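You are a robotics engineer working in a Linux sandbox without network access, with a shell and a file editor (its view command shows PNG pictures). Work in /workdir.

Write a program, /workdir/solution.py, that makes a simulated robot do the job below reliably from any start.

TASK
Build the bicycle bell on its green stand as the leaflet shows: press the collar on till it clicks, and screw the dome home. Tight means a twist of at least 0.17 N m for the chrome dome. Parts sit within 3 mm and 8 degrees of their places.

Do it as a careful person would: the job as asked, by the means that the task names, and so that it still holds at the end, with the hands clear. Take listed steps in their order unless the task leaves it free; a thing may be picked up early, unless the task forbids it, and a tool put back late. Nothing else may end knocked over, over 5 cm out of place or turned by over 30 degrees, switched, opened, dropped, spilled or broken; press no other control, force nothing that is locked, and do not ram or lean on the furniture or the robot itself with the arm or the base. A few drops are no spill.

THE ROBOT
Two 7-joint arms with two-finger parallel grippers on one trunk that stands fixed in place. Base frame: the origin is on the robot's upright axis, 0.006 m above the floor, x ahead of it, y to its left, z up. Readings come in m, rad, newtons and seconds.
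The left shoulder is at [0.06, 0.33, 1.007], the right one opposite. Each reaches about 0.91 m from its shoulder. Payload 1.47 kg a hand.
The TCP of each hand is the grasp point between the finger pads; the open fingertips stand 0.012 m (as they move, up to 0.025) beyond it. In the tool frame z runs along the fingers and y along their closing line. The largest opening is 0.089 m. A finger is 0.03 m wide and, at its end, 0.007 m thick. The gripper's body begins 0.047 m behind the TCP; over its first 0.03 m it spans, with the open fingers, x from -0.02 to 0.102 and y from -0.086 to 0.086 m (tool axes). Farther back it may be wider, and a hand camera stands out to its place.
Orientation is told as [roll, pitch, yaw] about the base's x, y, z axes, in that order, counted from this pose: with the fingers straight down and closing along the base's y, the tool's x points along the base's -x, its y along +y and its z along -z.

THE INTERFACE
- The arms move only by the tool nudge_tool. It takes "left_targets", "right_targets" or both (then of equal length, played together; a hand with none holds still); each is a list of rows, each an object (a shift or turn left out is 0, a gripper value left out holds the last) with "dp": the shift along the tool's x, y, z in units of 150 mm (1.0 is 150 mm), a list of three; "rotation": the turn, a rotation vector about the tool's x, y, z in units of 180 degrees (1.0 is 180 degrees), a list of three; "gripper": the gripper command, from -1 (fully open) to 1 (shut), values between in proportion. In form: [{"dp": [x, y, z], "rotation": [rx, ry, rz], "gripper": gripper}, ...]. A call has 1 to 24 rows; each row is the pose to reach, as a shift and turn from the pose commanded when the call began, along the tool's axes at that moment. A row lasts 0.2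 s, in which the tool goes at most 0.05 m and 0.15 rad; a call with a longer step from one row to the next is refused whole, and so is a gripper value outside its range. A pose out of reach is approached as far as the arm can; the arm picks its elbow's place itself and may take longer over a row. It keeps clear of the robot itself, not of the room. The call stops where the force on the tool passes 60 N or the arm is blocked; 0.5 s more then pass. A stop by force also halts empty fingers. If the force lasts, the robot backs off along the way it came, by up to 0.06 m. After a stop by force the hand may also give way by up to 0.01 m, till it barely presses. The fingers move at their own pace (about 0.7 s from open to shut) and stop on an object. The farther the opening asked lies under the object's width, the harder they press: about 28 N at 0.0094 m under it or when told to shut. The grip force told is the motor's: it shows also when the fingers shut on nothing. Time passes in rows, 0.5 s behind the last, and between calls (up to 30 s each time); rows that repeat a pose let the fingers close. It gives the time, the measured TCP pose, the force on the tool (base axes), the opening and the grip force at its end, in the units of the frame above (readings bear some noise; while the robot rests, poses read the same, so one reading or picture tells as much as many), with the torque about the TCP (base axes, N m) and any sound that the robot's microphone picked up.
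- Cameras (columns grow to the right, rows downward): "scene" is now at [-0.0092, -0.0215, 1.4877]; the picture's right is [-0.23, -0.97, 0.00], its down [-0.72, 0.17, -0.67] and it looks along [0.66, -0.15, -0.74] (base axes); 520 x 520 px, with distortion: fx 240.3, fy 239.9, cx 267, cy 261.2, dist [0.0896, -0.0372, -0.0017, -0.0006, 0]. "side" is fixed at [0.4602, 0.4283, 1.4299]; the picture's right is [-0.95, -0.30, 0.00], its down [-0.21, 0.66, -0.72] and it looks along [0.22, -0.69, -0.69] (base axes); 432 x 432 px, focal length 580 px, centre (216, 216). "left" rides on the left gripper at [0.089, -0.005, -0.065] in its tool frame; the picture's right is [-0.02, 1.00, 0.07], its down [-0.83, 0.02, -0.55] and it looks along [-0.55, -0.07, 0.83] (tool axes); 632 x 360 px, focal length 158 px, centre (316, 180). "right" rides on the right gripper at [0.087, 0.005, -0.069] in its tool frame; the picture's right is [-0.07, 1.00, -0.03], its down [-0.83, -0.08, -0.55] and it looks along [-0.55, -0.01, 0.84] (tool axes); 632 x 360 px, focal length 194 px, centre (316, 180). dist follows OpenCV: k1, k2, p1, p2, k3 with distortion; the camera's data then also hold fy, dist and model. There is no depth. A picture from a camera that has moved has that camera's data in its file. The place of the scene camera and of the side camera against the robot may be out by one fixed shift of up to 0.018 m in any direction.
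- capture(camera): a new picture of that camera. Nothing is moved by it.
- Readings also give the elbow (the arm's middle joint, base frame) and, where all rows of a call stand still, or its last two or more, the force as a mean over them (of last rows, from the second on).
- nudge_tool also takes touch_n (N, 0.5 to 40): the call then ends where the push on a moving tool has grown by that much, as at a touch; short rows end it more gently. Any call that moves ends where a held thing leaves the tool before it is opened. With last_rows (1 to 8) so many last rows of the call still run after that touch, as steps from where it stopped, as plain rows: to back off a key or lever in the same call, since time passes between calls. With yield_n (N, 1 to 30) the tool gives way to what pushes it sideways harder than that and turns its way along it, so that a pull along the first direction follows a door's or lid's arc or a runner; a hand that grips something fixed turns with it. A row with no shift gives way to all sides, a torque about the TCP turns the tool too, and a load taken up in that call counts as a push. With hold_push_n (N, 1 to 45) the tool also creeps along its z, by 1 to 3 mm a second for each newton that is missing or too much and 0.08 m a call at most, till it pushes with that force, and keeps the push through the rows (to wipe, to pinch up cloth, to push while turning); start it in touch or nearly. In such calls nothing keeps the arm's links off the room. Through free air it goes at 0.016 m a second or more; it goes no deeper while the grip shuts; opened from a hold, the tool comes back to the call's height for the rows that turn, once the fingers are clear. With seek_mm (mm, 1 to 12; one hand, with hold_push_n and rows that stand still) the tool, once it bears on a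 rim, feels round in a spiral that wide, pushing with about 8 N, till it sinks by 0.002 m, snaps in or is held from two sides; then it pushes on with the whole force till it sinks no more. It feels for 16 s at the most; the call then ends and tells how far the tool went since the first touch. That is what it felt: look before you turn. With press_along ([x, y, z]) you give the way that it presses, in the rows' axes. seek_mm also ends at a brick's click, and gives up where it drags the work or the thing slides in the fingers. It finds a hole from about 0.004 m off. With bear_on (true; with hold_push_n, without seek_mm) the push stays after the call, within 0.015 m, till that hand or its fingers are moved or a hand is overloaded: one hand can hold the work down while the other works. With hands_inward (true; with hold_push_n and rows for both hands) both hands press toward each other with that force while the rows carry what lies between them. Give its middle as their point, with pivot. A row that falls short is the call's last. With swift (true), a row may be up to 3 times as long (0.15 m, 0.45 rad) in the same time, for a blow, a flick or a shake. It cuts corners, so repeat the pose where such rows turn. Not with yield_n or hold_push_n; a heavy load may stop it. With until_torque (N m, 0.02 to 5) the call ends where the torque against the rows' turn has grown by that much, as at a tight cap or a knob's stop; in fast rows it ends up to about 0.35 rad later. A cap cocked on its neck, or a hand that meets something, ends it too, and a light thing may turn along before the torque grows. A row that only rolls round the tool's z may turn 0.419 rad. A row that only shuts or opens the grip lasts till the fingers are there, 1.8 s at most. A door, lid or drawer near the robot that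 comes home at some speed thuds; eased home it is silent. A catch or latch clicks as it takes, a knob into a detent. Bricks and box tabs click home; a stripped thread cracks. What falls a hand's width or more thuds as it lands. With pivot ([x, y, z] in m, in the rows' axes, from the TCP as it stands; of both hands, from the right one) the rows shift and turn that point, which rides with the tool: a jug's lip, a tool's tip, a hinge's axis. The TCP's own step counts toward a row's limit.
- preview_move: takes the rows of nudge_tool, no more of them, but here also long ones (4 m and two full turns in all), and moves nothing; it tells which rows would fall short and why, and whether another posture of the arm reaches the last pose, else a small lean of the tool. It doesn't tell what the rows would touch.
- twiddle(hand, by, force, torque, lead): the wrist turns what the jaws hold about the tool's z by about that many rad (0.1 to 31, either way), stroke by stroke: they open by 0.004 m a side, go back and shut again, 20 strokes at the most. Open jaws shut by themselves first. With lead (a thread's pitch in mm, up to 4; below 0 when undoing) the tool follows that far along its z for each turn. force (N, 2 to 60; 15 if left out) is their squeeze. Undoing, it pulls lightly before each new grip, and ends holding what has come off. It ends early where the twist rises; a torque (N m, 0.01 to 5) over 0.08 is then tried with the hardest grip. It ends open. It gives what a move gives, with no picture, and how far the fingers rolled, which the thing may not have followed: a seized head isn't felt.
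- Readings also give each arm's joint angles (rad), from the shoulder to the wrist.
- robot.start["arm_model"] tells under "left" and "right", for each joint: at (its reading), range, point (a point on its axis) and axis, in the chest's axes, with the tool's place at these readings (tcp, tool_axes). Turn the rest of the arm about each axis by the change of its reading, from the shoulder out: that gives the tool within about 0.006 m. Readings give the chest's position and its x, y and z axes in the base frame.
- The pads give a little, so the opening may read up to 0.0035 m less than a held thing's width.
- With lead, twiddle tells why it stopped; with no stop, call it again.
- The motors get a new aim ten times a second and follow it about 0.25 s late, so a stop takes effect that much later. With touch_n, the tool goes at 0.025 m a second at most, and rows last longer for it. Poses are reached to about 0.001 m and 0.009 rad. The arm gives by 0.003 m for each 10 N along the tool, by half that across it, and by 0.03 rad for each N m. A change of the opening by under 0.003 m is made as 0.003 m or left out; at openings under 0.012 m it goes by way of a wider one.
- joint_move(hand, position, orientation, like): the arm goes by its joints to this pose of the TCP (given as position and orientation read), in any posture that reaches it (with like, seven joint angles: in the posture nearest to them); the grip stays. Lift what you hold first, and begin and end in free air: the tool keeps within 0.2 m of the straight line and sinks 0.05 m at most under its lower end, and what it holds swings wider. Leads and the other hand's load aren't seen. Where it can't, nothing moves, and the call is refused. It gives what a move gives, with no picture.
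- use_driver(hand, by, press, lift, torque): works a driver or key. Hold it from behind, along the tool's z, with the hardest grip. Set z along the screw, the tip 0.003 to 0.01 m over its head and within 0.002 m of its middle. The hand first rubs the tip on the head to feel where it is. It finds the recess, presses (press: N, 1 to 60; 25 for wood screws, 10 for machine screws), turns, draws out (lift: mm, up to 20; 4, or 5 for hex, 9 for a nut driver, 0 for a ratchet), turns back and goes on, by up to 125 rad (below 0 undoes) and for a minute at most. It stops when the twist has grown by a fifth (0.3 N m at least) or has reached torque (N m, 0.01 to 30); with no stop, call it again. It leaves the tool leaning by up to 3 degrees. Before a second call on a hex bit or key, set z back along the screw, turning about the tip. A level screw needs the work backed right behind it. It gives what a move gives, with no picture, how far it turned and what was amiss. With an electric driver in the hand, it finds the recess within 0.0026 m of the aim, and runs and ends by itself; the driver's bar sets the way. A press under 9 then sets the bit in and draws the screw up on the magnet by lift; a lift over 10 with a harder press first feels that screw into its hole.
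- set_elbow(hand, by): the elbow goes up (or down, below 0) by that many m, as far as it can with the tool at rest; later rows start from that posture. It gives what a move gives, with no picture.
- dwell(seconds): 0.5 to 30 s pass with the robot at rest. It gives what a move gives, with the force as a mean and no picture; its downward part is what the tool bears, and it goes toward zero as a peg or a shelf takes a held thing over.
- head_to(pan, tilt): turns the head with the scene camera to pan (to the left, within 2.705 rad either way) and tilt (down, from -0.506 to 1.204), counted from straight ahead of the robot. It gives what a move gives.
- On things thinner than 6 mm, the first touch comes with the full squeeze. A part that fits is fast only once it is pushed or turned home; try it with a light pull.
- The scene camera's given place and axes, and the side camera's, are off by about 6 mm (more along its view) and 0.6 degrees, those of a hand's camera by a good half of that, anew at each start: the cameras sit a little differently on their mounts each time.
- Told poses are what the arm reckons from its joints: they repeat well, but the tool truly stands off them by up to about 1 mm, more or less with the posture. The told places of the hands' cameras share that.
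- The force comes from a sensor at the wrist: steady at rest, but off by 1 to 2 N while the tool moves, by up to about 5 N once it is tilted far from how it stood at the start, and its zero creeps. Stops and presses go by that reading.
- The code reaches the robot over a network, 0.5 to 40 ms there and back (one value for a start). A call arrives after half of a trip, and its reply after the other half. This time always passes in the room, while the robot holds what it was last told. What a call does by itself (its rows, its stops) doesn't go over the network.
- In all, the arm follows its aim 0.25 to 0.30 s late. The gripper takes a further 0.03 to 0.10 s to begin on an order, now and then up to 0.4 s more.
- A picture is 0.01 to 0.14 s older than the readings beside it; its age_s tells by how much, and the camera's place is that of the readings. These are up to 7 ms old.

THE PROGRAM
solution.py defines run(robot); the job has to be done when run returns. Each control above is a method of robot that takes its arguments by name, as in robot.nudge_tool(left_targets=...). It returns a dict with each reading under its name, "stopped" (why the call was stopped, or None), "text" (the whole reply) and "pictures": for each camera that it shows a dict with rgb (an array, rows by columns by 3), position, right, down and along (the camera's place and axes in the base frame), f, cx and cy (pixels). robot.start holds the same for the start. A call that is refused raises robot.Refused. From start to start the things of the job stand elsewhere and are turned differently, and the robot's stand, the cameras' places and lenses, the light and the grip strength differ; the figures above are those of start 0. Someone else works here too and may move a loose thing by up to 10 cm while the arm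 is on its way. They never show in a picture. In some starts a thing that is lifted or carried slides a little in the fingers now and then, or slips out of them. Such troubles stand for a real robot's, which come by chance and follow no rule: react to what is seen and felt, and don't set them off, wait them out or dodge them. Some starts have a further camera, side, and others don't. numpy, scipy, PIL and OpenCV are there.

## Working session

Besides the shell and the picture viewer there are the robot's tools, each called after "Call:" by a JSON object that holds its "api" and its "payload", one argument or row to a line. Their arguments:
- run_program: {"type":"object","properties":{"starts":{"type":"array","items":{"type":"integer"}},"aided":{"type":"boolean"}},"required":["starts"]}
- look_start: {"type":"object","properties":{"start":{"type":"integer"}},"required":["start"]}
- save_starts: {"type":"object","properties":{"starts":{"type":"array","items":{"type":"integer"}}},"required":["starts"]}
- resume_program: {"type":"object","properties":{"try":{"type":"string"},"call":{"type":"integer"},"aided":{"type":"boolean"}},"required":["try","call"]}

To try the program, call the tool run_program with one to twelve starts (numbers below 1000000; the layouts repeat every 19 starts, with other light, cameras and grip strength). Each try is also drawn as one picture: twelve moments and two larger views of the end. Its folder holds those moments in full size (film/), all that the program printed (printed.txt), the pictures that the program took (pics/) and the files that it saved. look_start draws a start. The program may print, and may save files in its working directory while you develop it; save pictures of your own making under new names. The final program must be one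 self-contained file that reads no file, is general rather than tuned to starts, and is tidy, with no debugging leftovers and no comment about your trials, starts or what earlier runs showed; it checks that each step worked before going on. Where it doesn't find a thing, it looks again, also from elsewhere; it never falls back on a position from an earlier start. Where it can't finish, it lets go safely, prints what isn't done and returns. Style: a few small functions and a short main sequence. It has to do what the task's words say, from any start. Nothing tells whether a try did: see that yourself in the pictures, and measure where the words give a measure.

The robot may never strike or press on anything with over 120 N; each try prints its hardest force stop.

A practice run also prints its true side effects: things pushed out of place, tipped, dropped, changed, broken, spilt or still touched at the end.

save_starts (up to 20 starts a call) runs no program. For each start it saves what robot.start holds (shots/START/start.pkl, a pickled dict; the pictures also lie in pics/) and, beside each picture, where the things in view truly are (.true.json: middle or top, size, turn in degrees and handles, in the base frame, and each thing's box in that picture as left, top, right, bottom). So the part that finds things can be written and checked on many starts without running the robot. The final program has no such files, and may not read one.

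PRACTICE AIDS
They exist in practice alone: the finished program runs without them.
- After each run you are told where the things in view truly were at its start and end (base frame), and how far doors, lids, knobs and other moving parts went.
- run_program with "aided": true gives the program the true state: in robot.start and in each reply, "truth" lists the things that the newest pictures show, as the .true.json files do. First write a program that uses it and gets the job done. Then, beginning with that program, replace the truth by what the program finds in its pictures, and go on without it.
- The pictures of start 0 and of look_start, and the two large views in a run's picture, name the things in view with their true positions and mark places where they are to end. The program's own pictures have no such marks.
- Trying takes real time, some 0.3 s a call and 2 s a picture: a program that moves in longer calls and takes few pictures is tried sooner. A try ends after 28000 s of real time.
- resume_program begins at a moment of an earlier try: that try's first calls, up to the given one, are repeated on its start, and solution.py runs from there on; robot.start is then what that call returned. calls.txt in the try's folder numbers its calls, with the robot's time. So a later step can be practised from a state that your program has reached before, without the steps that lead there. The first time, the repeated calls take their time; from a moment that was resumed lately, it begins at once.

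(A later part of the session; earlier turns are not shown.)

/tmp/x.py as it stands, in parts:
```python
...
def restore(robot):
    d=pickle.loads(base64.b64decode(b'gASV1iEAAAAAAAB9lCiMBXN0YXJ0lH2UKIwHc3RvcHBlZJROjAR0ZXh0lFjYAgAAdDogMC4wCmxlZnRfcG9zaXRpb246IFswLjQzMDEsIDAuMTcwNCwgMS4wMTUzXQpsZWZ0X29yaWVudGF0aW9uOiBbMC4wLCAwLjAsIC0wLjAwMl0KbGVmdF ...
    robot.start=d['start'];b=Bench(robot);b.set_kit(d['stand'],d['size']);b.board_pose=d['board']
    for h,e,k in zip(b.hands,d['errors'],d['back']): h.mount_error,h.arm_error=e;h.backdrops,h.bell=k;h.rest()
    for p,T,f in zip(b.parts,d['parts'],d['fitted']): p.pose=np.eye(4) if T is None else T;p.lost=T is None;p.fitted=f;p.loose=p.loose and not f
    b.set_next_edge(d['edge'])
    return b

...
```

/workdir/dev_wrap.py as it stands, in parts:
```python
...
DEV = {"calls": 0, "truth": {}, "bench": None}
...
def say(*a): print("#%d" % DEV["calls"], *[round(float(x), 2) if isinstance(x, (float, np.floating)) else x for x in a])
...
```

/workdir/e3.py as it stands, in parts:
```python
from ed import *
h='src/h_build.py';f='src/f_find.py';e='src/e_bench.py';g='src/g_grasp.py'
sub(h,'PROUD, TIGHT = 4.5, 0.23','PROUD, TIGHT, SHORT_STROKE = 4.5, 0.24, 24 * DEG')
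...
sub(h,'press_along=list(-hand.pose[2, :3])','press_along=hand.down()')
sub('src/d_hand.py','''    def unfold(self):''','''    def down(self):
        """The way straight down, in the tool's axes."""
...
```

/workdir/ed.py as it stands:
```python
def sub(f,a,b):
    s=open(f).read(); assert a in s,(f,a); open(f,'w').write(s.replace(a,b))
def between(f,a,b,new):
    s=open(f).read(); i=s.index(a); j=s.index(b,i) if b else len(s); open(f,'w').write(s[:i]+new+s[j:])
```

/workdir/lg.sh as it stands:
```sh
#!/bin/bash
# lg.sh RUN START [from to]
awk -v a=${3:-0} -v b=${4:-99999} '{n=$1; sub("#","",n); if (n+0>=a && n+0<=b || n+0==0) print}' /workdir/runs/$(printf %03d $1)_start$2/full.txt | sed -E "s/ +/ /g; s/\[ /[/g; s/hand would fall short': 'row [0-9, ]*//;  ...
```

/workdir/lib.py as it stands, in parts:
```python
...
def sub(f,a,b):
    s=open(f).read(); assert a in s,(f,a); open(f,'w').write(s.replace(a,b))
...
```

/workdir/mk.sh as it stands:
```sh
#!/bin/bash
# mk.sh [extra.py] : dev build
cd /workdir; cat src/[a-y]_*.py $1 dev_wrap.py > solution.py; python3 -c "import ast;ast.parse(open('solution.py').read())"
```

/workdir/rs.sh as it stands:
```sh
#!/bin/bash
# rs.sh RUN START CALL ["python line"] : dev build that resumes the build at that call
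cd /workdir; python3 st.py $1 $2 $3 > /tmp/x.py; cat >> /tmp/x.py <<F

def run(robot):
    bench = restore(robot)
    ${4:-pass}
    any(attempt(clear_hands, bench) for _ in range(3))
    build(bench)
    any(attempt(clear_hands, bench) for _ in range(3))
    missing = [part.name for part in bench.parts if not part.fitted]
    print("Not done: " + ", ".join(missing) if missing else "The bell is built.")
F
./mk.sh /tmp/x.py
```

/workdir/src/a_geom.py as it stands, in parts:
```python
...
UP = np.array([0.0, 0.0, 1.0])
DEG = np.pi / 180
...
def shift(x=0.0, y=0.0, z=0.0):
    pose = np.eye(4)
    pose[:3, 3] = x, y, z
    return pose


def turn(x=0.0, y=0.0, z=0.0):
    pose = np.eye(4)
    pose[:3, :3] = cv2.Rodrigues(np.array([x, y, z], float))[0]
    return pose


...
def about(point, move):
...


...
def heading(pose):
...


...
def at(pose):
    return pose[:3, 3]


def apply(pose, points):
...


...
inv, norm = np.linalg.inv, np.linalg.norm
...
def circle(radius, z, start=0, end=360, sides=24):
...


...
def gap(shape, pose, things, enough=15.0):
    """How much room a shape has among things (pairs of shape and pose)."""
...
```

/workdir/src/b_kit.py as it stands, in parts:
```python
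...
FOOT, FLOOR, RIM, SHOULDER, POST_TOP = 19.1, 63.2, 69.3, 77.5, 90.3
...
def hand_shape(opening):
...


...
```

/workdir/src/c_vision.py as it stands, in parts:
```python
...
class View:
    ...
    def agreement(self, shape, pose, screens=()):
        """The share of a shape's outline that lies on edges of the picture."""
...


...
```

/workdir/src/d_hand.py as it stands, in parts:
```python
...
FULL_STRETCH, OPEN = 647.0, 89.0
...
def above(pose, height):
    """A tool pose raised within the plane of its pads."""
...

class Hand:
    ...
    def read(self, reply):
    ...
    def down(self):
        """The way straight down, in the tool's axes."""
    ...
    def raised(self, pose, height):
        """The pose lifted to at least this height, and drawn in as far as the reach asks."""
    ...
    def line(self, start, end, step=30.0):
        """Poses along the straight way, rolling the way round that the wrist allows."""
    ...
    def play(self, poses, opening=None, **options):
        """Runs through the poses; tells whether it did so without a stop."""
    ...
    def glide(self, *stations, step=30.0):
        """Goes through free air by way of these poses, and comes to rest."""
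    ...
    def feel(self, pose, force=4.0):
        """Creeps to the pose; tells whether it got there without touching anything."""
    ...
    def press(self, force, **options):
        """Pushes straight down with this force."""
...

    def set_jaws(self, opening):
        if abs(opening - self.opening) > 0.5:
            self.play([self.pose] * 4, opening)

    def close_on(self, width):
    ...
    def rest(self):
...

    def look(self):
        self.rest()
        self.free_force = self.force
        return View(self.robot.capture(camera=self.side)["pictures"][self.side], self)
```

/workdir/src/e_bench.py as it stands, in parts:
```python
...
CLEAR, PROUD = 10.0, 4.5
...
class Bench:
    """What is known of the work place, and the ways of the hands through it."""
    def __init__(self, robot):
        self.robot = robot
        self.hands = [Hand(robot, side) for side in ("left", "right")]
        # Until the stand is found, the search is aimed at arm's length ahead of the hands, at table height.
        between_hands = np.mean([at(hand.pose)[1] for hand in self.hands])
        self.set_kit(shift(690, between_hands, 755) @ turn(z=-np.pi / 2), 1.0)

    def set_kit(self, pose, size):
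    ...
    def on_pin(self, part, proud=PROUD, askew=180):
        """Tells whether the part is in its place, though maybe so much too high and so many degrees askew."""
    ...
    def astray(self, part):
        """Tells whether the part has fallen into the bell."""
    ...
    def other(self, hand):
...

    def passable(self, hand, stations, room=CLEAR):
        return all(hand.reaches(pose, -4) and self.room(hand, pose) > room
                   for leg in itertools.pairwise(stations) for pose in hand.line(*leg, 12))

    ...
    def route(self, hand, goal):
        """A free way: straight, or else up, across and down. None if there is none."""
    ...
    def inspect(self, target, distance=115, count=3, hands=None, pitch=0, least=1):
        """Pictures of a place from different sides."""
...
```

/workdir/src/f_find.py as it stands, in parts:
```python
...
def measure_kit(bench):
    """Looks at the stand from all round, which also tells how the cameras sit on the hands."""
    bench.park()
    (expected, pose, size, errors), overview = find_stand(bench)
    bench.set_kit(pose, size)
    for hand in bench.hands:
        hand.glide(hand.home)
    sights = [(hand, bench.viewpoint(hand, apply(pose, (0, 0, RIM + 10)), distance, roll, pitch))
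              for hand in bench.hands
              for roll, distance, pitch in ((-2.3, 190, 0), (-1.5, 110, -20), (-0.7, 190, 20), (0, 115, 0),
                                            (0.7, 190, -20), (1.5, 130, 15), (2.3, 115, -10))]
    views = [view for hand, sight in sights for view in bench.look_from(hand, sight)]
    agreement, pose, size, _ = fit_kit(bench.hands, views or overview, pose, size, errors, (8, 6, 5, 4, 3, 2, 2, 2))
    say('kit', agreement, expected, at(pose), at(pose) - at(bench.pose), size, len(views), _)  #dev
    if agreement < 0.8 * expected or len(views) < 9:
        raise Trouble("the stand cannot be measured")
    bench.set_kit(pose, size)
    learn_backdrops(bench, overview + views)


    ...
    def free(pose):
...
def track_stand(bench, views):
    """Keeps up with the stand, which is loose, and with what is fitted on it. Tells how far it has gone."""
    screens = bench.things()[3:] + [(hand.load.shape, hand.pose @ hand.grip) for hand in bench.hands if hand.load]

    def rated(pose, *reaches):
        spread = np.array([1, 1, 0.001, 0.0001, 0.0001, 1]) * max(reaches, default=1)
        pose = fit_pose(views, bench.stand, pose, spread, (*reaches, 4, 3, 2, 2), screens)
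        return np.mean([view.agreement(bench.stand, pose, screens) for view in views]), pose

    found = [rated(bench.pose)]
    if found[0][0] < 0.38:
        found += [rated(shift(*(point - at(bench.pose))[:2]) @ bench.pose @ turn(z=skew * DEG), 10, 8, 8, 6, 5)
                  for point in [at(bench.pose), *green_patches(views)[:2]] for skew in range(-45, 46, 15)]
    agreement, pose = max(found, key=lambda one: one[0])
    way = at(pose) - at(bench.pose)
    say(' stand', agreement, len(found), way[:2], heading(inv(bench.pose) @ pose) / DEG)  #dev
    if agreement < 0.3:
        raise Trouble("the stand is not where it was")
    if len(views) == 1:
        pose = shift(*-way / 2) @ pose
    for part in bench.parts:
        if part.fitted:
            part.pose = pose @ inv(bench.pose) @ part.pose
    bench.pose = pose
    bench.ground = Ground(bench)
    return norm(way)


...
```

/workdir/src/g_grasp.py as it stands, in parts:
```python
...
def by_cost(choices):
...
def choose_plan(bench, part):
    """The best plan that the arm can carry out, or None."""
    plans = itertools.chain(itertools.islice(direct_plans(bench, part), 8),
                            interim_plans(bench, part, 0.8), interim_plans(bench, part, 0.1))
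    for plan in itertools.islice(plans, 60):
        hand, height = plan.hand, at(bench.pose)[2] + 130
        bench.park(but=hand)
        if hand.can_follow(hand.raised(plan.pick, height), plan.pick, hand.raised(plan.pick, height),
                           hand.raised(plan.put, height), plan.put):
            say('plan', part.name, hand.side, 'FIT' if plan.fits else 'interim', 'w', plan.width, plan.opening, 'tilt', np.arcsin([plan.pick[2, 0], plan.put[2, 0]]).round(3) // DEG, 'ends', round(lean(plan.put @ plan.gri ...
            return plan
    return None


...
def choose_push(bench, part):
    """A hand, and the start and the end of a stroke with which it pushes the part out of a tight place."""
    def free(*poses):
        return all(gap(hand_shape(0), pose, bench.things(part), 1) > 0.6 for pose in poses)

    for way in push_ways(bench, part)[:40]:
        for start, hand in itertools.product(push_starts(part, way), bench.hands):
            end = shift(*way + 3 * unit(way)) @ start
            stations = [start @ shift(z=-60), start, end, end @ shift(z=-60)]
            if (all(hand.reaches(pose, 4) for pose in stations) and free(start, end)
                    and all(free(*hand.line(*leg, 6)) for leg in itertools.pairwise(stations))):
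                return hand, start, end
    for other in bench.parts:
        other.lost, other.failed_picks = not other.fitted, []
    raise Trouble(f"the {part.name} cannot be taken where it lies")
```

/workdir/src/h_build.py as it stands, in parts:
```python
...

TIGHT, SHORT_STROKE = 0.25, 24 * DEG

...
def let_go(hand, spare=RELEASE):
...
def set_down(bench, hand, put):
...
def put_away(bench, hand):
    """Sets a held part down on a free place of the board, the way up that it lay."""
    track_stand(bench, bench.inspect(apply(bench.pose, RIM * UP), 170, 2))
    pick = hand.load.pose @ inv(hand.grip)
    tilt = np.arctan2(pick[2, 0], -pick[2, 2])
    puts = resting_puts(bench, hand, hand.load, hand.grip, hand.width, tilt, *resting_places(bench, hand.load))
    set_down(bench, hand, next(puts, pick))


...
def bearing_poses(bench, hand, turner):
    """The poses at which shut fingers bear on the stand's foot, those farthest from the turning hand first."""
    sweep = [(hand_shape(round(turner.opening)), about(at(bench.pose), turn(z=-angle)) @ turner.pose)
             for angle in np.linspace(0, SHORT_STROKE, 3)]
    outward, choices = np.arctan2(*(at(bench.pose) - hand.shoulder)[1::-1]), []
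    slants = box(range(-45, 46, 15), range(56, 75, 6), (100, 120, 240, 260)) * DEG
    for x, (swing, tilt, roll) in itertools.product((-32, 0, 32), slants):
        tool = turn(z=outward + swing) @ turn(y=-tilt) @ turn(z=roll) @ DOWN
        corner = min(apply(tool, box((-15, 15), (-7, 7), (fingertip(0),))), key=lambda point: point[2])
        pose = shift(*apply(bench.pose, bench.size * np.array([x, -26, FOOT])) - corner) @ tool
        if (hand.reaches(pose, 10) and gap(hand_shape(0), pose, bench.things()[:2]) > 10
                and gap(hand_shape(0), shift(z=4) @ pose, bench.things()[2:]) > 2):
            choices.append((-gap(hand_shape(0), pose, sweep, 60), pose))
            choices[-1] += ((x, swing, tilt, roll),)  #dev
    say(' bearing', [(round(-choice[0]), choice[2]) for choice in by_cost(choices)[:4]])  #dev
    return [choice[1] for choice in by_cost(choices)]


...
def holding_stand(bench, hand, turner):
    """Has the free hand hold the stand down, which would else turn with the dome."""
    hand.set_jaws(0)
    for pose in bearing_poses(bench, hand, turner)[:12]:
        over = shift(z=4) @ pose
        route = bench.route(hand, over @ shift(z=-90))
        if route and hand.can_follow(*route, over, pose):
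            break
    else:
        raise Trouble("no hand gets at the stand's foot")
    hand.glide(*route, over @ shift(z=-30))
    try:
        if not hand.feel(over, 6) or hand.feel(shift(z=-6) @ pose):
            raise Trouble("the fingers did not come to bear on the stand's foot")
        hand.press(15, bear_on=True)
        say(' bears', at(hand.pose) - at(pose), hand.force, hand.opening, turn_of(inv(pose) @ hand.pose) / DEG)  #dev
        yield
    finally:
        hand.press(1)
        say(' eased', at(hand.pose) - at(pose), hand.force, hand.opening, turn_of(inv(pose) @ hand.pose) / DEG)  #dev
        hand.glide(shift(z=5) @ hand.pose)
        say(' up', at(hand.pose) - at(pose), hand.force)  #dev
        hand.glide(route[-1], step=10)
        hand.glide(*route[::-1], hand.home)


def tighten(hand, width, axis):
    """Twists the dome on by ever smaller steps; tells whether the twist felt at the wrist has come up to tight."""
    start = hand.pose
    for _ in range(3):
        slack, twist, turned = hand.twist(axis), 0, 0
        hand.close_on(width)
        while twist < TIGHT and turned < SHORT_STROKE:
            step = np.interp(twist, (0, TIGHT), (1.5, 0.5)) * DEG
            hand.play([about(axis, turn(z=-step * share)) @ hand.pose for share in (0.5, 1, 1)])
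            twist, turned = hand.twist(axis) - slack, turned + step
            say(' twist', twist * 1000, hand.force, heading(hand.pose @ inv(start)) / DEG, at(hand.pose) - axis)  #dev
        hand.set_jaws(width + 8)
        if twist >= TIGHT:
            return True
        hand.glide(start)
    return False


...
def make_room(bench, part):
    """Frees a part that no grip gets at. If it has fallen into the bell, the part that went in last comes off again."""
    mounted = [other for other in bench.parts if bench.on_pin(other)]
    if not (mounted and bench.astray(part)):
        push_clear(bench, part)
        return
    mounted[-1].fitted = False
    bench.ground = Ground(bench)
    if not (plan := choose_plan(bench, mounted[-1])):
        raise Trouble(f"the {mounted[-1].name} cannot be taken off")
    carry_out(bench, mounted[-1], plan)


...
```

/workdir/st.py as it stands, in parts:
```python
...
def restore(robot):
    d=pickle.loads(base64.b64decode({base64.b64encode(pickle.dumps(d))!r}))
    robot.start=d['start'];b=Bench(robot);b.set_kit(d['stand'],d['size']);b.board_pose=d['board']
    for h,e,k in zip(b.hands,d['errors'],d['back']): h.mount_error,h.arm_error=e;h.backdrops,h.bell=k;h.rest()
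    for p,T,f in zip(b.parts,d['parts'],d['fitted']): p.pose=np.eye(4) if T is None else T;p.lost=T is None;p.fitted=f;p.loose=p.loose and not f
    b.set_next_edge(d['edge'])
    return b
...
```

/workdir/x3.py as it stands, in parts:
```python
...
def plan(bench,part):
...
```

```bash
cd /workdir && python3 - <<'E'
import glob,re,numpy as np,cv2
fs=sorted(glob.glob('runs/03[67]_*/full.txt')+glob.glob('runs/040*/full.txt'))
ims=[]
for f in fs:
    t=open(f).read()
    s=np.array(re.findall(r' twist ([-\d.]+) \[.*?\] ([-\d.]+)',t),float)
    if not len(s): continue
    a=-s[:,1];off=0
    for i in range(1,len(a)):
        if a[i]+off<a[i-1]-10: off=a[i-1]
        a[i]+=off
    im=np.full((200,280,3),255,np.uint8)
    for y in (100,200,300,400): cv2.line(im,(0,190-y//3),(280,190-y//3),(210,210,210))
    for x in (10,20,30): cv2.line(im,(x*8,0),(x*8,200),(210,210,210))
    cv2.line(im,(0,190),(280,190),(0,0,0));cv2.line(im,(0,0),(0,200),(0,0,0))
    for x,y in zip(a,s[:,0]): cv2.circle(im,(int(x*8),int(190-y/3)),2,(200,0,0),-1)
    cv2.putText(im,f[5:16],(4,14),0,.45,(0,0,0));ims.append(im)
while len(ims)%5: ims.append(ims[0]*0+255)
cv2.imwrite('v/a.png',np.vstack([np.hstack(ims[i:i+5]) for i in range(0,len(ims),5)]))
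E
```

```text
(no output)
```

View /workdir/v/a.png

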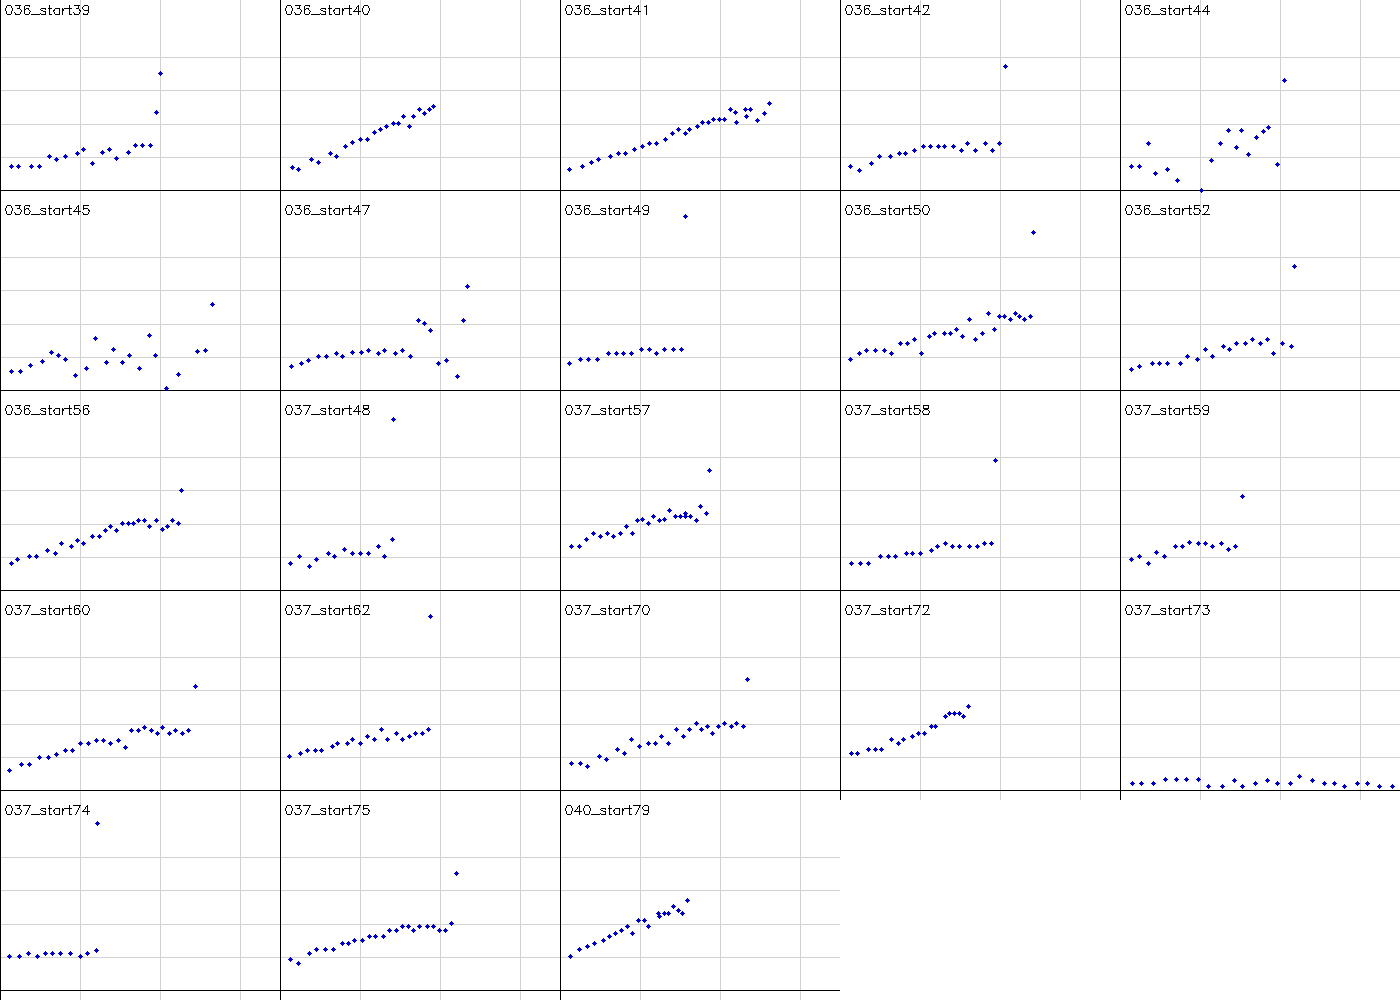

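```bash
cd /workdir && python3 - <<'E'
from ed import sub
f='src/f_find.py'
sub(f,"""    bench.set_kit(pose, size)
    learn_backdrops""","""    bench.set_kit(pose, size)
    bench.clarity = agreement
    learn_backdrops""")
sub(f,"""        return np.mean([view.agreement(bench.stand, pose, screens) for view in views]), pose

    found = [rated(bench.pose)]
    if found[0][0] < 0.38:
""","""        agreement = np.mean([view.agreement(bench.stand, pose, screens) for view in views]) / bench.clarity
        return agreement * (0.7 if norm(at(pose) - at(bench.pose)) > 40 else 1), pose

    found = [rated(bench.pose)]
    if found[0][0] < 0.58 and len(views) > 1:
""")
sub(f,"    if agreement < 0.3:\n","    if agreement < 0.46:\n")
f='src/e_bench.py'
sub(f,"""        self.robot = robot
        self.hands""","""        self.robot, self.clarity = robot, 1.0
        self.hands""")
sub(f,"""    def passable(self""",'''    def apart(self, hand, *poses):
        """Tells whether the hand can rise from these poses without coming near the other one, when that is parked."""
        shape, home = hand_shape(round(OPEN)), self.other(hand).home
        return all(gap(shape, hand.raised(pose, at(self.pose)[2] + height), [(shape, home)]) > CLEAR + 3
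                   for pose in poses for height in (70, 130))

    def passable(self''')
f='src/g_grasp.py'
sub(f,"    for plan in itertools.islice(plans, 60):\n","    for plan in itertools.islice((plan for plan in plans if bench.apart(plan.hand, plan.pick, plan.put)), 60):\n")
sub(f,"""and free(start, end)
""","""and free(start, end) and bench.apart(hand, *stations)
""")
f='src/h_build.py'
sub(f,'''the way up that it lay."""
    track_stand(bench, bench.inspect(apply(bench.pose, RIM * UP), 170, 2))
''','''the way up that it lay; with no way there, right below."""
    with contextlib.suppress(Trouble):
        track_stand(bench, bench.inspect(apply(bench.pose, RIM * UP), 170, 2))
    if not hand.load:
        return
''')
sub(f,"""    set_down(bench, hand, next(puts, pick))
""","""    for put in itertools.chain(itertools.islice(puts, 3), [pick]):
        if bench.route(hand, above(put, 15)):
            set_down(bench, hand, put)
            return
    hand.feel(shift(z=at(bench.pose)[2] - at(hand.pose)[2]) @ hand.pose)
    let_go(hand)
""")
sub(f,'''    """Frees a part that no grip gets at. If it has fallen into the bell, the part that went in last comes off again."""
    mounted = [other for other in bench.parts if bench.on_pin(other)]
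    if not (mounted and bench.astray(part)):
''','''    """Frees a part that no grip gets at. If it is in the bell, the last part comes off again, unless that is fast."""
    mounted = [other for other in bench.parts if bench.on_pin(other)]
    if not (mounted and bench.astray(part)) or mounted[-1].name == "collar" and not mounted[-1].loose:
''')
sub(f,"TIGHT, SHORT_STROKE = 0.25, 24 * DEG","TIGHT, HOME, SHORT_STROKE = 0.2, 0.3, 24 * DEG")
sub(f,'''tells whether the twist felt at the wrist has come up to tight."""
    start = hand.pose
    for _ in range(3):
        slack, twist, turned = hand.twist(axis), 0, 0
        hand.close_on(width)
        while twist < TIGHT and turned < SHORT_STROKE:
            step = np.interp(twist, (0, TIGHT), (1.5, 0.5)) * DEG
''','''tells whether it has come to its stop, or gone on tight for long."""
    start, tight_turn = hand.pose, 0
    for _ in range(3):
        slack, twist, turned, done = hand.twist(axis), 0, 0, False
        hand.close_on(width)
        while not done and turned < SHORT_STROKE:
            step = np.interp(twist, (0, HOME), (1.4, 0.4)) * DEG
''')
sub(f,"""turned + step
""","""turned + step
            tight_turn += step * (twist > TIGHT)
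            done = twist > HOME or tight_turn > 18 * DEG
""")
sub(f,"        if twist >= TIGHT:\n","        if done:\n")
E
sed -i "s/    b.set_next_edge(d\['edge'\])/    b.set_next_edge(d['edge']);b.clarity=.65/" st.py; sed -i "s/    b.L=L/    b.L=L;b.clarity=.65/" lib.py
grep -n "bears\|hand.press(15" src/h_build.py; ./rs.sh 36 44 654
```

```text
184:    """Turns the dome stroke by stroke until it bears. Ends with open jaws about it, ready for a new stroke."""
232:        hand.press(15, bear_on=True)
233:        say(' bears', at(hand.pose) - at(pose), hand.force, hand.opening, turn_of(inv(pose) @ hand.pose) / DEG)  #dev
272:        raise Trouble("the dome bears too soon")
```

Call:
{"api": "resume_program", "payload": {
  "try": "036_start44",
  "call": 654,
  "aided": true
}}

```text
start 44: the program ran to its end; ended at 1715 s after 200 calls; force stops 0; side effects: none; picture: runs/047_start44/film.png
truly, at the start (base frame, m): thumb lever middle [0.596, -0.025, 0.745], turned -43.0 degrees; lever spring middle [0.693, 0.116, 0.754], turned -168.0 degrees; cog middle [0.624, 0.099, 0.754], turned -112.0 degrees; spinner middle [0.75, 0.079, 0.754], turned -101.0 degrees; chrome dome middle [0.788, -0.123, 0.755], turned 61.0 degrees; black lock nut middle [0.537, 0.322, 0.754], turned -77.0 degrees; lock washer middle [0.515, 0.375, 0.755], turned -77.0 degrees; hub cone middle [0.598, 0.336, 0.755], turned -77.0 degrees; snap ring middle [0.571, 0.408, 0.755], turned -77.0 degrees; driver middle [0.667, 0.362, 0.756], turned -77.0 degrees; bell base middle [0.678, 0.029, 0.786], turned -76.0 degrees; hub sprocket middle [0.533, 0.495, 0.754], turned -77.0 degrees; bicycle bell board middle [0.675, 0.028, 0.744], turned -76.0 degrees;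 ball cage middle [0.652, 0.444, 0.756], turned -77.0 degrees
truly, at the end (base frame, m): thumb lever middle [0.665, 0.041, 0.813], turned -101.0 degrees; lever spring middle [0.668, 0.033, 0.809], turned 164.0 degrees; cog middle [0.682, 0.015, 0.808], turned -134.0 degrees; spinner middle [0.684, 0.028, 0.813], turned -95.0 degrees; chrome dome middle [0.684, 0.028, 0.821], turned -28.0 degrees; snap ring middle [0.571, 0.408, 0.755], turned -77.0 degrees; hub sprocket middle [0.533, 0.495, 0.754], turned -77.0 degrees; driver middle [0.667, 0.362, 0.756], turned -77.0 degrees; ball cage middle [0.652, 0.444, 0.756], turned -77.0 degrees; ball ring middle [0.629, 0.529, 0.751], turned -77.0 degrees; hub gear board middle [0.546, 0.612, 0.746], turned -77.0 degrees; axle stand middle [0.575, 0.623, 0.809], turned -77.0 degrees
The bell is built.
```

```bash
cd /workdir && W=130 ./lg.sh 47 44 | grep -v "closed\|stroke" | head -60
```

```text
#18 confirm dome 0.41 [0. -0.1 66. ] lean 0 | true d [-0.4 -0.6 3.3] tilt 0
 #80 nudge_tool row 13: the torque grew by the amount asked; the commanded pose is {} 
#84 bearing [(21, (-32, np.float64(-0.2617993877991494), np.float64(1.0821041362364843), np.float64(1.7453292519943295))), (21, (0
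 #91 nudge_tool row 8: touch {} 
#92 bears [0.24 1.08 0.59] [-10.5 -5.1 15.7] 0.0 [0.87 -0.02 0.11]
#94 twist 51.08 [-0.5 5. 2.5] -0.97 [0.09 1.36 89.59]
#95 twist 6.28 [2.9 3. 1.2] -2.35 [0.09 1.36 89.59]
#96 twist 17.27 [2.1 3.7 1.1] -3.9 [-0.01 1.26 89.49]
#97 twist 68.05 [1.6 3.9 2.1] -5.27 [-0.01 1.16 89.29]
#98 twist 86.71 [3.3 3.6 0.4] -6.19 [-0.11 0.86 88.89]
#99 twist 37.93 [2.6 3.8 0.6] -7.68 [-0.01 0.76 88.79]
#100 twist -22.22 [2.3 3.8 0.7] -8.77 [-0.11 0.76 88.69]
#101 twist -122.42 [2.7 2.9 0.8] -10.26 [-0.11 0.76 88.69]
#102 twist 27.15 [2.9 2.8 0.7] -11.57 [-0.11 0.86 88.69]
#103 twist -73.76 [3.6 4.3 0.9] -13.01 [-0.31 0.66 88.79]
#104 twist 135.92 [3.6 6.1 1.3] -14.38 [-0.21 0.76 88.79]
#105 twist 95.24 [3.6 5.2 0.7] -15.18 [-0.31 0.86 88.69]
#106 twist -52.09 [-1.6 8.3 4.3] -16.27 [-0.41 0.86 88.69]
#107 twist 36.87 [3.6 3.1 0.9] -17.76 [-0.11 0.76 88.59]
#108 twist 97.61 [2.5 4. 0.9] -18.79 [-0.11 0.76 88.59]
#109 twist 48.04 [2.5 4.6 0.9] -20.0 [-0.11 0.56 88.39]
#110 twist 87.95 [3.1 2.4 0.6] -21.2 [-0.11 0.56 87.99]
#111 twist 97.95 [2.8 3.9 0.4] -22.3 [-0.11 0.56 87.99]
#112 twist 88.48 [3.1 4. 0.5] -23.39 [-0.01 0.46 88.09]
#113 twist 18.01 [3.4 3.4 0.9] -24.48 [-0.11 0.46 88.09]
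#117 twist -48.75 [0.9 0.8 2.3] -1.26 [0.39 -0.64 88.79]
#118 twist 41.96 [3.3 -2.1 1.6] -2.86 [0.09 -0.54 88.79]
#119 twist 92.06 [3.8 -2.5 1.7] -4.01 [-0.01 -0.44 88.69]
#120 twist 121.48 [3.2 -2.2 1.7] -4.76 [-0.01 -0.34 88.69]
#121 twist 151.15 [2.6 -1.5 2.4] -5.79 [-0.11 -0.24 88.59]
#122 twist 42.01 [3. -3.7 0.8] -6.88 [-0.41 -0.04 88.59]
#123 twist 220.89 [2.9 -1. 1. ] -7.96 [-0.41 -0.04 88.49]
#124 twist 180.08 [2.6 0.4 0.9] -8.77 [-0.31 0.06 88.59]
#125 twist 40.17 [2.9 0.6 0.9] -9.68 [-0.51 -0.04 88.19]
#126 twist 213.54 [1.7 -2.4 0.7] -10.77 [-1.01 -0.44 88.49]
#127 twist 201.1 [-0.5 -1.4 0.7] -11.57 [-0.61 -0.24 88.39]
#128 twist 143.23 [3.2 -3.4 0.9] -12.26 [-0.71 -0.14 88.19]
#129 twist 140.24 [0.4 0.3 0.9] -12.89 [-0.71 -0.24 88.19]
#130 twist 220.82 [-0.8 -0.7 1.3] -13.87 [-0.81 -0.14 88.39]
#131 twist 175.0 [1.2 -4.3 1. ] -14.61 [-1.01 -0.24 88.29]
#132 twist 80.68 [-1.4 -0.8 1. ] -15.58 [-0.81 -0.24 88.19]
#133 twist 172.73 [-1.1 -3.1 1.1] -16.5 [-0.81 -0.14 88.19]
#134 twist 242.09 [0.3 -2.7 0.8] -17.07 [-0.61 -0.24 88.19]
#135 twist 182.14 [0.3 -2.1 0.8] -17.99 [-0.81 -0.24 88.19]
#136 twist 141.52 [-0.8 -1.9 1.2] -18.79 [-0.71 -0.24 88.19]
#137 twist 202.01 [1. -2.3 1. ] -19.77 [-0.61 -0.24 88.19]
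#138 twist 272.24 [-1.2 -2.5 0.7] -20.34 [-0.91 -0.34 88.29]
#139 twist 341.63 [-1.2 -1.7 1.2] -20.97 [-0.91 -0.24 88.29]
#141 eased [0.24 2.68 -0.91] [-2.2 1.4 1.1] 0.0 [0.37 -0.07 -0.04]
#142 up [-0.26 0.48 2.19] [-2.3 0. -1.9]
#158 stand 0.88 22 [3.57 -0.39] -25.19
#158 review dome [0.66 0.59 0.48 0.21 0.15 0.13 0.12] [-0.1 0.22 0.55] -0.4 [1.4 2.9 66.5] lean 1 | true d [-0.5 0.1 0.7] tilt 0
#158 lever 12.28 0.37 False
#168 confirm lever 0.43 [-7.6 -12.2 59.4] lean 1 | true d [-0.5 2.4 0.5] tilt 0
#169 plan lever left FIT w 2.02 7.02 tilt [-1. 0.] ends 0 at [-2. -17. 59.] yaw -54 grip [-9. -30. 31.] room 2.05
#174 hover 0.4 True [0.22 -0.18 -0. ]
#194 stand 0.85 1 [0.97 -1.06] 0.5
#194 review lever [0.45 0.42 0.33 0.21] [0.08 -0.15 0.4 ] -0.43 [-5.9 -11.3 59.7] lean 0 | true d [-0.8 3.2 0.3] tilt 0
The bell is built.
```

```bash
cd /workdir && python3 - <<'E'
from ed import sub
f='src/h_build.py'
sub(f,"        hand.press(15, bear_on=True)\n","        hand.bear_down(15)\n")
sub(f,"""    hand.glide(*route, over @ shift(z=-30))
""","""    hand.glide(*route, over @ shift(z=-30))
    hand.tare()
""")
sub(f,"heading(hand.pose @ inv(start)) / DEG, at(hand.pose) - axis)  #dev","heading(hand.pose @ inv(start)) / DEG, np.array(hand.reply[('left', 'right')[hand.side == 'left'] + '_force']), 1000 * np.array(hand.reply[('left', 'right')[hand.side == 'left'] + '_position']))  #dev")
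f='src/d_hand.py'
sub(f,'''    def set_jaws(self, opening):''','''    def bear_down(self, force):
        """Keeps pushing straight down. A slanted hand also pushes sideways, so it gives way until that is gone."""
        self.press(force)
        for _ in range(6):
            sideways = (self.force - self.free_force)[:2]
            say('  sideways', sideways, at(self.pose))  #dev
            if norm(sideways) < 1.5:
                break
            self.play([shift(*0.2 * sideways) @ self.pose] * 5, hold_push_n=force, press_along=self.down())
        self.press(force, bear_on=True)

    def set_jaws(self, opening):''')
sub(f,'''    def look(self):
        self.rest()
        self.free_force = self.force
''','''    def tare(self):
        self.rest()
        self.free_force = self.force

    def look(self):
        self.tare()
''')
E
./rs.sh 36 44 654
```

```text
(no output)
```

Call:
{"api": "resume_program", "payload": {
  "try": "036_start44",
  "call": 654,
  "aided": true
}}

```text
start 44: the program ran to its end; ended at 1618 s after 144 calls; force stops 0; side effects: none; picture: runs/048_start44/film.png
truly, at the start (base frame, m): thumb lever middle [0.596, -0.025, 0.745], turned -43.0 degrees; lever spring middle [0.693, 0.116, 0.754], turned -168.0 degrees; cog middle [0.624, 0.099, 0.754], turned -112.0 degrees; spinner middle [0.75, 0.079, 0.754], turned -101.0 degrees; chrome dome middle [0.788, -0.123, 0.755], turned 61.0 degrees; black lock nut middle [0.537, 0.322, 0.754], turned -77.0 degrees; lock washer middle [0.515, 0.375, 0.755], turned -77.0 degrees; hub cone middle [0.598, 0.336, 0.755], turned -77.0 degrees; snap ring middle [0.571, 0.408, 0.755], turned -77.0 degrees; driver middle [0.667, 0.362, 0.756], turned -77.0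 degrees; bell base middle [0.678, 0.029, 0.786], turned -76.0 degrees; hub sprocket middle [0.533, 0.495, 0.754], turned -77.0 degrees; bicycle bell board middle [0.675, 0.028, 0.744], turned -76.0 degrees; ball cage middle [0.652, 0.444, 0.756], turned -77.0 degrees
truly, at the end (base frame, m): thumb lever middle [0.656, 0.034, 0.813], turned -84.0 degrees; chrome dome middle [0.678, 0.028, 0.821], turned -9.0 degrees; black lock nut middle [0.537, 0.322, 0.754], turned -77.0 degrees; lock washer middle [0.515, 0.375, 0.755], turned -77.0 degrees; hub cone middle [0.598, 0.336, 0.755], turned -77.0 degrees; snap ring middle [0.571, 0.408, 0.755], turned -77.0 degrees; hub sprocket middle [0.533, 0.495, 0.754], turned -77.0 degrees; driver middle [0.667, 0.362, 0.756], turned -77.0 degrees; ball cage middle [0.652, 0.444, 0.756], turned -77.0 degrees; ball ring middle [0.629, 0.529, 0.751], turned -77.0 degrees; hub gear board middle [0.546, 0.612, 0.746], turned -77.0 degrees; axle stand middle [0.575, 0.623, 0.809], turned -77.0 degrees
The bell is built.
```

```bash
cd /workdir && W=130 ./lg.sh 48 44 | grep -v "closed\|stroke" | head -60
```

```text
#18 confirm dome 0.38 [0.7 -0.7 66. ] lean 0 | true d [0.1 0.2 3.3] tilt 0
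 #80 nudge_tool row 12: the torque grew by the amount asked; the commanded pose is {} 
#84 bearing [(22, (-32, np.float64(0.0), np.float64(1.0821041362364843), np.float64(4.537856055185257))), (21, (0, np.float64(-0.2
 #91 nudge_tool row 10: touch {} 
#92 sideways [-7.1 -4.7] [628.3 56.79 780.2 ]
#93 sideways [-2.9 -2.4] [628.3 56.79 780.2 ]
#94 sideways [-2.3 -0.9] [628.3 56.69 780.2 ]
#95 sideways [-0.5 -0.1] [628.3 56.69 780.2 ]
#96 bears [-0.06 0.68 -0.31] [-3. -1.5 14.8] 0.0 [-1.57 -0.22 -0.34]
#98 twist 39.02 [-2.5 1.3 0.9] -1.43 [-3.6 -1.8 16.2] [628.5 57.6 780.2]
#99 twist 79.28 [-0.9 0.7 0.7] -2.4 [-2.6 -1.5 15.7] [628.6 57.6 780.2]
#100 twist 89.87 [-0.1 -0.8 0.7] -3.49 [-3.4 -2.4 16.2] [628.6 57.6 780.2]
#101 twist 69.42 [1.9 0. 0.5] -4.64 [-2.8 -1.5 16.2] [628.6 57.6 780.2]
#102 twist 89.28 [2.1 0.4 0.8] -5.79 [-3.3 -2. 15.8] [628.6 57.6 780.2]
#103 twist 108.97 [3.5 0. 0.9] -6.99 [-3.4 -1.6 16.1] [628.6 57.6 780.2]
#104 twist 28.83 [3.2 0.6 0.9] -8.14 [-4.2 -2.9 16.6] [628.6 57.6 780.2]
#105 twist 68.9 [0.3 2.9 0.4] -9.28 [-2.3 -0.9 15.8] [628.6 57.6 780.2]
#106 twist -31.88 [-1.3 2.4 0.6] -10.43 [-2.8 -1.4 15.6] [628.6 57.6 780.2]
#107 twist 128.65 [-1.3 1.7 0.6] -11.63 [-3.2 -2. 16.2] [628.6 57.6 780.2]
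#108 twist 79.45 [-1.5 0.1 1. ] -13.01 [-4.2 -2.5 16.8] [628.6 57.6 780.2]
#109 twist 28.99 [-0.9 1. 0.6] -14.1 [-3.3 -2.1 16.4] [628.7 57.6 780.2]
#110 twist -20.62 [-2.3 -1.5 1.1] -15.18 [-3.6 -2.4 16.2] [628.9 57.6 780.2]
#111 twist 80.05 [2.5 -0.8 0.7] -16.62 [-3.4 -2.4 16.3] [628.9 57.6 780.2]
#112 twist -50.14 [1.8 0.2 0.9] -17.76 [-2.5 -1.7 16. ] [628.9 57.6 780.2]
#113 twist 58.61 [-1. 1.4 0.9] -19.19 [-2.4 -1.5 15.8] [628.9 57.6 780.2]
#114 twist 158.7 [-1. 0.6 1.1] -20.28 [-2.2 -0.6 15.7] [629.3 57.9 780.1]
#115 twist 285.6 [-3.5 2.2 2. ] -21.03 [-1.4 -0.4 15.2] [629.3 57.9 780.1]
#116 twist 117.49 [-2. 1.1 1.1] -21.72 [-1.9 -1.2 15.9] [629.3 57.9 780.1]
#117 twist 188.69 [-1.4 -0.8 0.7] -22.53 [-1.6 -1. 15.5] [629.4 57.9 780.1]
#118 twist 208.89 [-1.1 -0.7 0.7] -23.1 [-1.7 -0.7 15.6] [629.3 58. 780.1]
#119 twist 300.4 [-1.2 -2.6 0.6] -23.9 [-2.4 -1.2 16.1] [629.4 58.1 780.1]
#121 eased [-1.06 -0.32 0.39] [-0.3 0.3 1.1] 0.0 [-0.25 -0.11 -0.13]
#122 up [-2.06 -1.22 2.59] [-2.3 -0.9 -2.5]
#137 stand 0.86 22 [-1.49 -1.44] -7.13
#137 review dome [0.65 0.59 0.47 0.2 0.15 0.14 0.11] [0.18 0.36 0.51] 0.61 [1.1 -2.1 66.5] lean 1 | true d [-0.5 -0.1 0.8] tilt 0
#137 lever -0.79 0.33 True
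The bell is built.
```

```bash
cd /workdir && head -3 runs/048_start44/calls.txt; wc -l runs/048_start44/calls.txt; python3 st.py 36 44 654 > /tmp/x.py; cat >> /tmp/x.py <<'E'

def run(robot):
    bench = restore(robot); hand, other = bench.hands; axis = at(bench.pose); width = 55.36
    def tell(tag):
        tw = []
        for _ in range(7):
            hand.rest(); tw.append(round(hand.torque[2] * 1000))
        T = {t["name"]: t for t in DEV["last"]["truth"]}
        say(tag, tw, hand.force, hand.opening, hand.reply["left_gripper_force"], [T[n]["yaw"] for n in ("chrome dome", "bell base") if n in T])
    def turn_by(a):
        hand.play([about(axis, turn(z=-a * DEG * s)) @ hand.pose for s in (0.33, .66, 1, 1)])
    hand.look(); start = hand.pose
    tell("open")
    hand.close_on(width); tell("shut")
    for _ in range(4): turn_by(3); tell("turned")
    hand.set_jaws(width + 8); tell("open")
    hand.close_on(width); tell("shut"); turn_by(1); tell("turned")
    hand.set_jaws(width + 8); hand.set_jaws(width - 2); tell("light"); turn_by(1); tell("turned")
    for dz in (1.5, -3):
        hand.set_jaws(width + 8); hand.feel(shift(z=dz) @ hand.pose); hand.close_on(width); tell("dz %s" % dz); turn_by(1); tell("turned")
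    hand.set_jaws(width + 8); hand.feel(shift(z=1.5) @ hand.pose); hand.close_on(width); tell("again")
    hand.play([shift(z=-1.5) @ hand.pose] * 3); tell("pushed"); turn_by(1); tell("turned"); turn_by(1); tell("turned")
    hand.look()
E
./mk.sh /tmp/x.py
```

```text
1 5.5 s joint_move
2 10.6 s joint_move
3 15.2 s nudge_tool
798 runs/048_start44/calls.txt
```

Call:
{"api": "resume_program", "payload": {
  "try": "048_start44",
  "call": 750,
  "aided": true
}}

```text
start 44: the program ran to its end; ended at 1708 s after 164 calls; force stops 0; side effects: bell base is still touched; bell dome is still touched; picture: runs/049_start44/film.png
truly, at the start (base frame, m): thumb lever middle [0.596, -0.025, 0.745], turned -43.0 degrees; lever spring middle [0.693, 0.116, 0.754], turned -168.0 degrees; cog middle [0.624, 0.099, 0.754], turned -112.0 degrees; spinner middle [0.75, 0.079, 0.754], turned -101.0 degrees; chrome dome middle [0.788, -0.123, 0.755], turned 61.0 degrees; black lock nut middle [0.537, 0.322, 0.754], turned -77.0 degrees; lock washer middle [0.515, 0.375, 0.755], turned -77.0 degrees; hub cone middle [0.598, 0.336, 0.755], turned -77.0 degrees; snap ring middle [0.571, 0.408, 0.755], turned -77.0 degrees; driver middle [0.667, 0.362, 0.756], turned -77.0 degrees; bell base middle [0.678, 0.029, 0.786], turned -76.0 degrees; hub sprocket middle [0.533, 0.495, 0.754], turned -77.0 degrees; bicycle bell board middle [0.675, 0.028, 0.744], turned -76.0 degrees; ball cage middle [0.652, 0.444, 0.756], turned -77.0 degrees
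truly, at the end (base frame, m): thumb lever middle [0.658, 0.034, 0.813], turned -82.0 degrees; chrome dome middle [0.68, 0.029, 0.821], turned -7.0 degrees; bell base middle [0.679, 0.028, 0.786], turned -81.0 degrees; bicycle bell board middle [0.675, 0.029, 0.744], turned -76.0 degrees; leaflet middle [0.884, 0.117, 0.866], turned -78.0 degrees; black lock nut middle [0.537, 0.322, 0.754], turned -77.0 degrees; hub cone middle [0.598, 0.336, 0.755], turned -77.0 degrees; driver middle [0.667, 0.362, 0.756], turned -77.0 degrees; lock washer middle [0.515, 0.375, 0.755], turned -77.0 degrees; snap ring middle [0.571, 0.408, 0.755], turned -77.0 degrees; hub sprocket middle [0.533, 0.495, 0.754], turned -77.0 degrees
```

```bash
cd /workdir && W=160 ./lg.sh 49 44 | head -60
```

```text
#11 open [20, 20, 20, 20, 30, 20, 30] [1.4 0.6 0.8] 63.8 0.0 [14.0, -80.0]
#12 closed 54.3 55.36 [-1.8 1.7 2.2]
#19 shut [60, 60, 60, 60, 70, 70, 60] [-1.2 1.7 2.4] 54.3 27.8 [14.0, -80.0]
#27 turned [70, 70, 60, 60, 50, 40, 40] [3.1 0.7 3.2] 54.3 27.8 [11.0, -80.0]
#35 turned [80, 140, 20, 50, 20, 60, 110] [-1.3 1.1 0.6] 54.0 26.4 [5.0, -80.0]
#43 turned [50, 40, 20, -10, 20, 60, 60] [-2.2 1.6 0.7] 54.0 26.5 [1.0, -80.0]
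#51 turned [200, 170, 190, 120, 140, 120, 100] [-1.8 1.3 1.1] 54.0 26.5 [-1.0, -80.0]
#59 open [20, 20, 20, 20, 20, 20, 30] [1.3 0.8 0.9] 63.5 0.2 [-2.0, -80.0]
#60 closed 54.0 55.36 [-1.4 2.2 2.5]
#67 shut [30, 70, 60, 20, 20, 50, 50] [-1.7 1.9 2.8] 54.0 28.5 [-2.0, -80.0]
#75 turned [20, -10, 110, -90, 20, 30, 30] [0. 2.2 3.3] 54.0 27.9 [-2.0, -80.0]
#84 light [40, 30, 40, 20, 30, 30, 0] [1.5 1.2 1. ] 54.0 1.4 [-2.0, -80.0]
#92 turned [70, -30, 40, 10, 20, 40, 30] [1.2 1.4 1. ] 54.0 1.6 [-2.0, -80.0]
#95 closed 54.0 55.36 [-1. 1.8 1.1]
#102 dz 1.5 [0, 60, 40, 40, 100, 80, 80] [1.6 0.6 1.1] 54.0 27.8 [-3.0, -80.0]
#110 turned [190, -20, 40, 80, 60, 60, 60] [2.6 0.2 0.9] 54.0 27.3 [-4.0, -81.0]
#113 closed 54.0 55.36 [3.5 1.8 1.3]
#120 dz -3 [40, 60, -20, 50, -60, 40, 40] [3.6 0.4 1.3] 54.0 27.2 [-5.0, -81.0]
#128 turned [20, -150, -20, 40, 50, 70, 50] [4.1 0. 0.9] 54.0 28.0 [-5.0, -81.0]
#131 closed 54.0 55.36 [-1.3 2.2 1.1]
#138 again [40, 20, 100, 20, 20, 10, 40] [-0.5 1.6 1. ] 54.0 27.5 [-6.0, -81.0]
#146 pushed [10, -60, -120, 30, 40, 80, 120] [-0.4 3.2 5.4] 54.0 27.9 [-6.0, -81.0]
#154 turned [20, 30, 70, 70, 60, 70, 80] [-1. 1. 2.3] 54.0 27.6 [-6.0, -81.0]
#162 turned [90, 20, -10, 30, 30, 50, 70] [2.3 0.6 2.8] 54.0 28.1 [-7.0, -81.0]
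```

```bash
cd /workdir && python3 - <<'E'
from ed import sub
f='src/d_hand.py'
sub(f,'''so it gives way until that is gone."""
        self.press(force)
        for _ in range(6):
            sideways = (self.force - self.free_force)[:2]
            say('  sideways', sideways, at(self.pose))  #dev
            if norm(sideways) < 1.5:
                break
            self.play([shift(*0.2 * sideways) @ self.pose] * 5, hold_push_n=force, press_along=self.down())
''','''so it gives way as the push grows."""
        for share in (0.3, 0.6, 0.8, 1, 1, 1, 1):
            sideways = (self.force - self.free_force)[:2]
            self.play([shift(*0.2 * sideways) @ self.pose] * 6, hold_push_n=share * force, press_along=self.down())
            say('  sideways', self.force - self.free_force, at(self.pose))  #dev
''')
sub('src/h_build.py',"bear_down(15)","bear_down(22)")
sub('src/h_build.py',"[(round(-choice[0]), choice[2]) for choice in by_cost(choices)[:4]]","[round(-choice[0]) for choice in by_cost(choices)[:4]]")
sub('src/h_build.py',"            choices[-1] += ((x, swing, tilt, roll),)  #dev\n","")
sub('src/h_build.py',"return [choice[1] for choice in by_cost(choices)]","return [pose for _, pose in by_cost(choices)]")
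sub('src/h_build.py',"say(' bears', ","say(' bears', DEV['truth'].get('bell base', [{}])[0].get('yaw'), ")
E
./rs.sh 36 44 654
```

```text
(no output)
```

Call:
{"api": "resume_program", "payload": {
  "try": "036_start44",
  "call": 654,
  "aided": true
}}

```text
start 44: the program ran to its end; ended at 1772 s after 214 calls; force stops 0; side effects: none; picture: runs/050_start44/film.png
truly, at the start (base frame, m): thumb lever middle [0.596, -0.025, 0.745], turned -43.0 degrees; lever spring middle [0.693, 0.116, 0.754], turned -168.0 degrees; cog middle [0.624, 0.099, 0.754], turned -112.0 degrees; spinner middle [0.75, 0.079, 0.754], turned -101.0 degrees; chrome dome middle [0.788, -0.123, 0.755], turned 61.0 degrees; black lock nut middle [0.537, 0.322, 0.754], turned -77.0 degrees; lock washer middle [0.515, 0.375, 0.755], turned -77.0 degrees; hub cone middle [0.598, 0.336, 0.755], turned -77.0 degrees; snap ring middle [0.571, 0.408, 0.755], turned -77.0 degrees; driver middle [0.667, 0.362, 0.756], turned -77.0 degrees; bell base middle [0.678, 0.029, 0.786], turned -76.0 degrees; hub sprocket middle [0.533, 0.495, 0.754], turned -77.0 degrees; bicycle bell board middle [0.675, 0.028, 0.744], turned -76.0 degrees; ball cage middle [0.652, 0.444, 0.756], turned -77.0 degrees
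truly, at the end (base frame, m): thumb lever middle [0.659, 0.035, 0.813], turned -82.0 degrees; chrome dome middle [0.681, 0.03, 0.821], turned 52.0 degrees; black lock nut middle [0.537, 0.322, 0.754], turned -77.0 degrees; lock washer middle [0.515, 0.375, 0.755], turned -77.0 degrees; hub cone middle [0.598, 0.336, 0.755], turned -77.0 degrees; snap ring middle [0.571, 0.408, 0.755], turned -77.0 degrees; hub sprocket middle [0.533, 0.495, 0.754], turned -77.0 degrees; driver middle [0.667, 0.362, 0.756], turned -77.0 degrees; ball cage middle [0.652, 0.444, 0.756], turned -77.0 degrees; ball ring middle [0.629, 0.529, 0.751], turned -77.0 degrees; axle stand middle [0.575, 0.623, 0.809], turned -77.0 degrees; hub gear board middle [0.546, 0.612, 0.746], turned -77.0 degrees
The bell is built.
```

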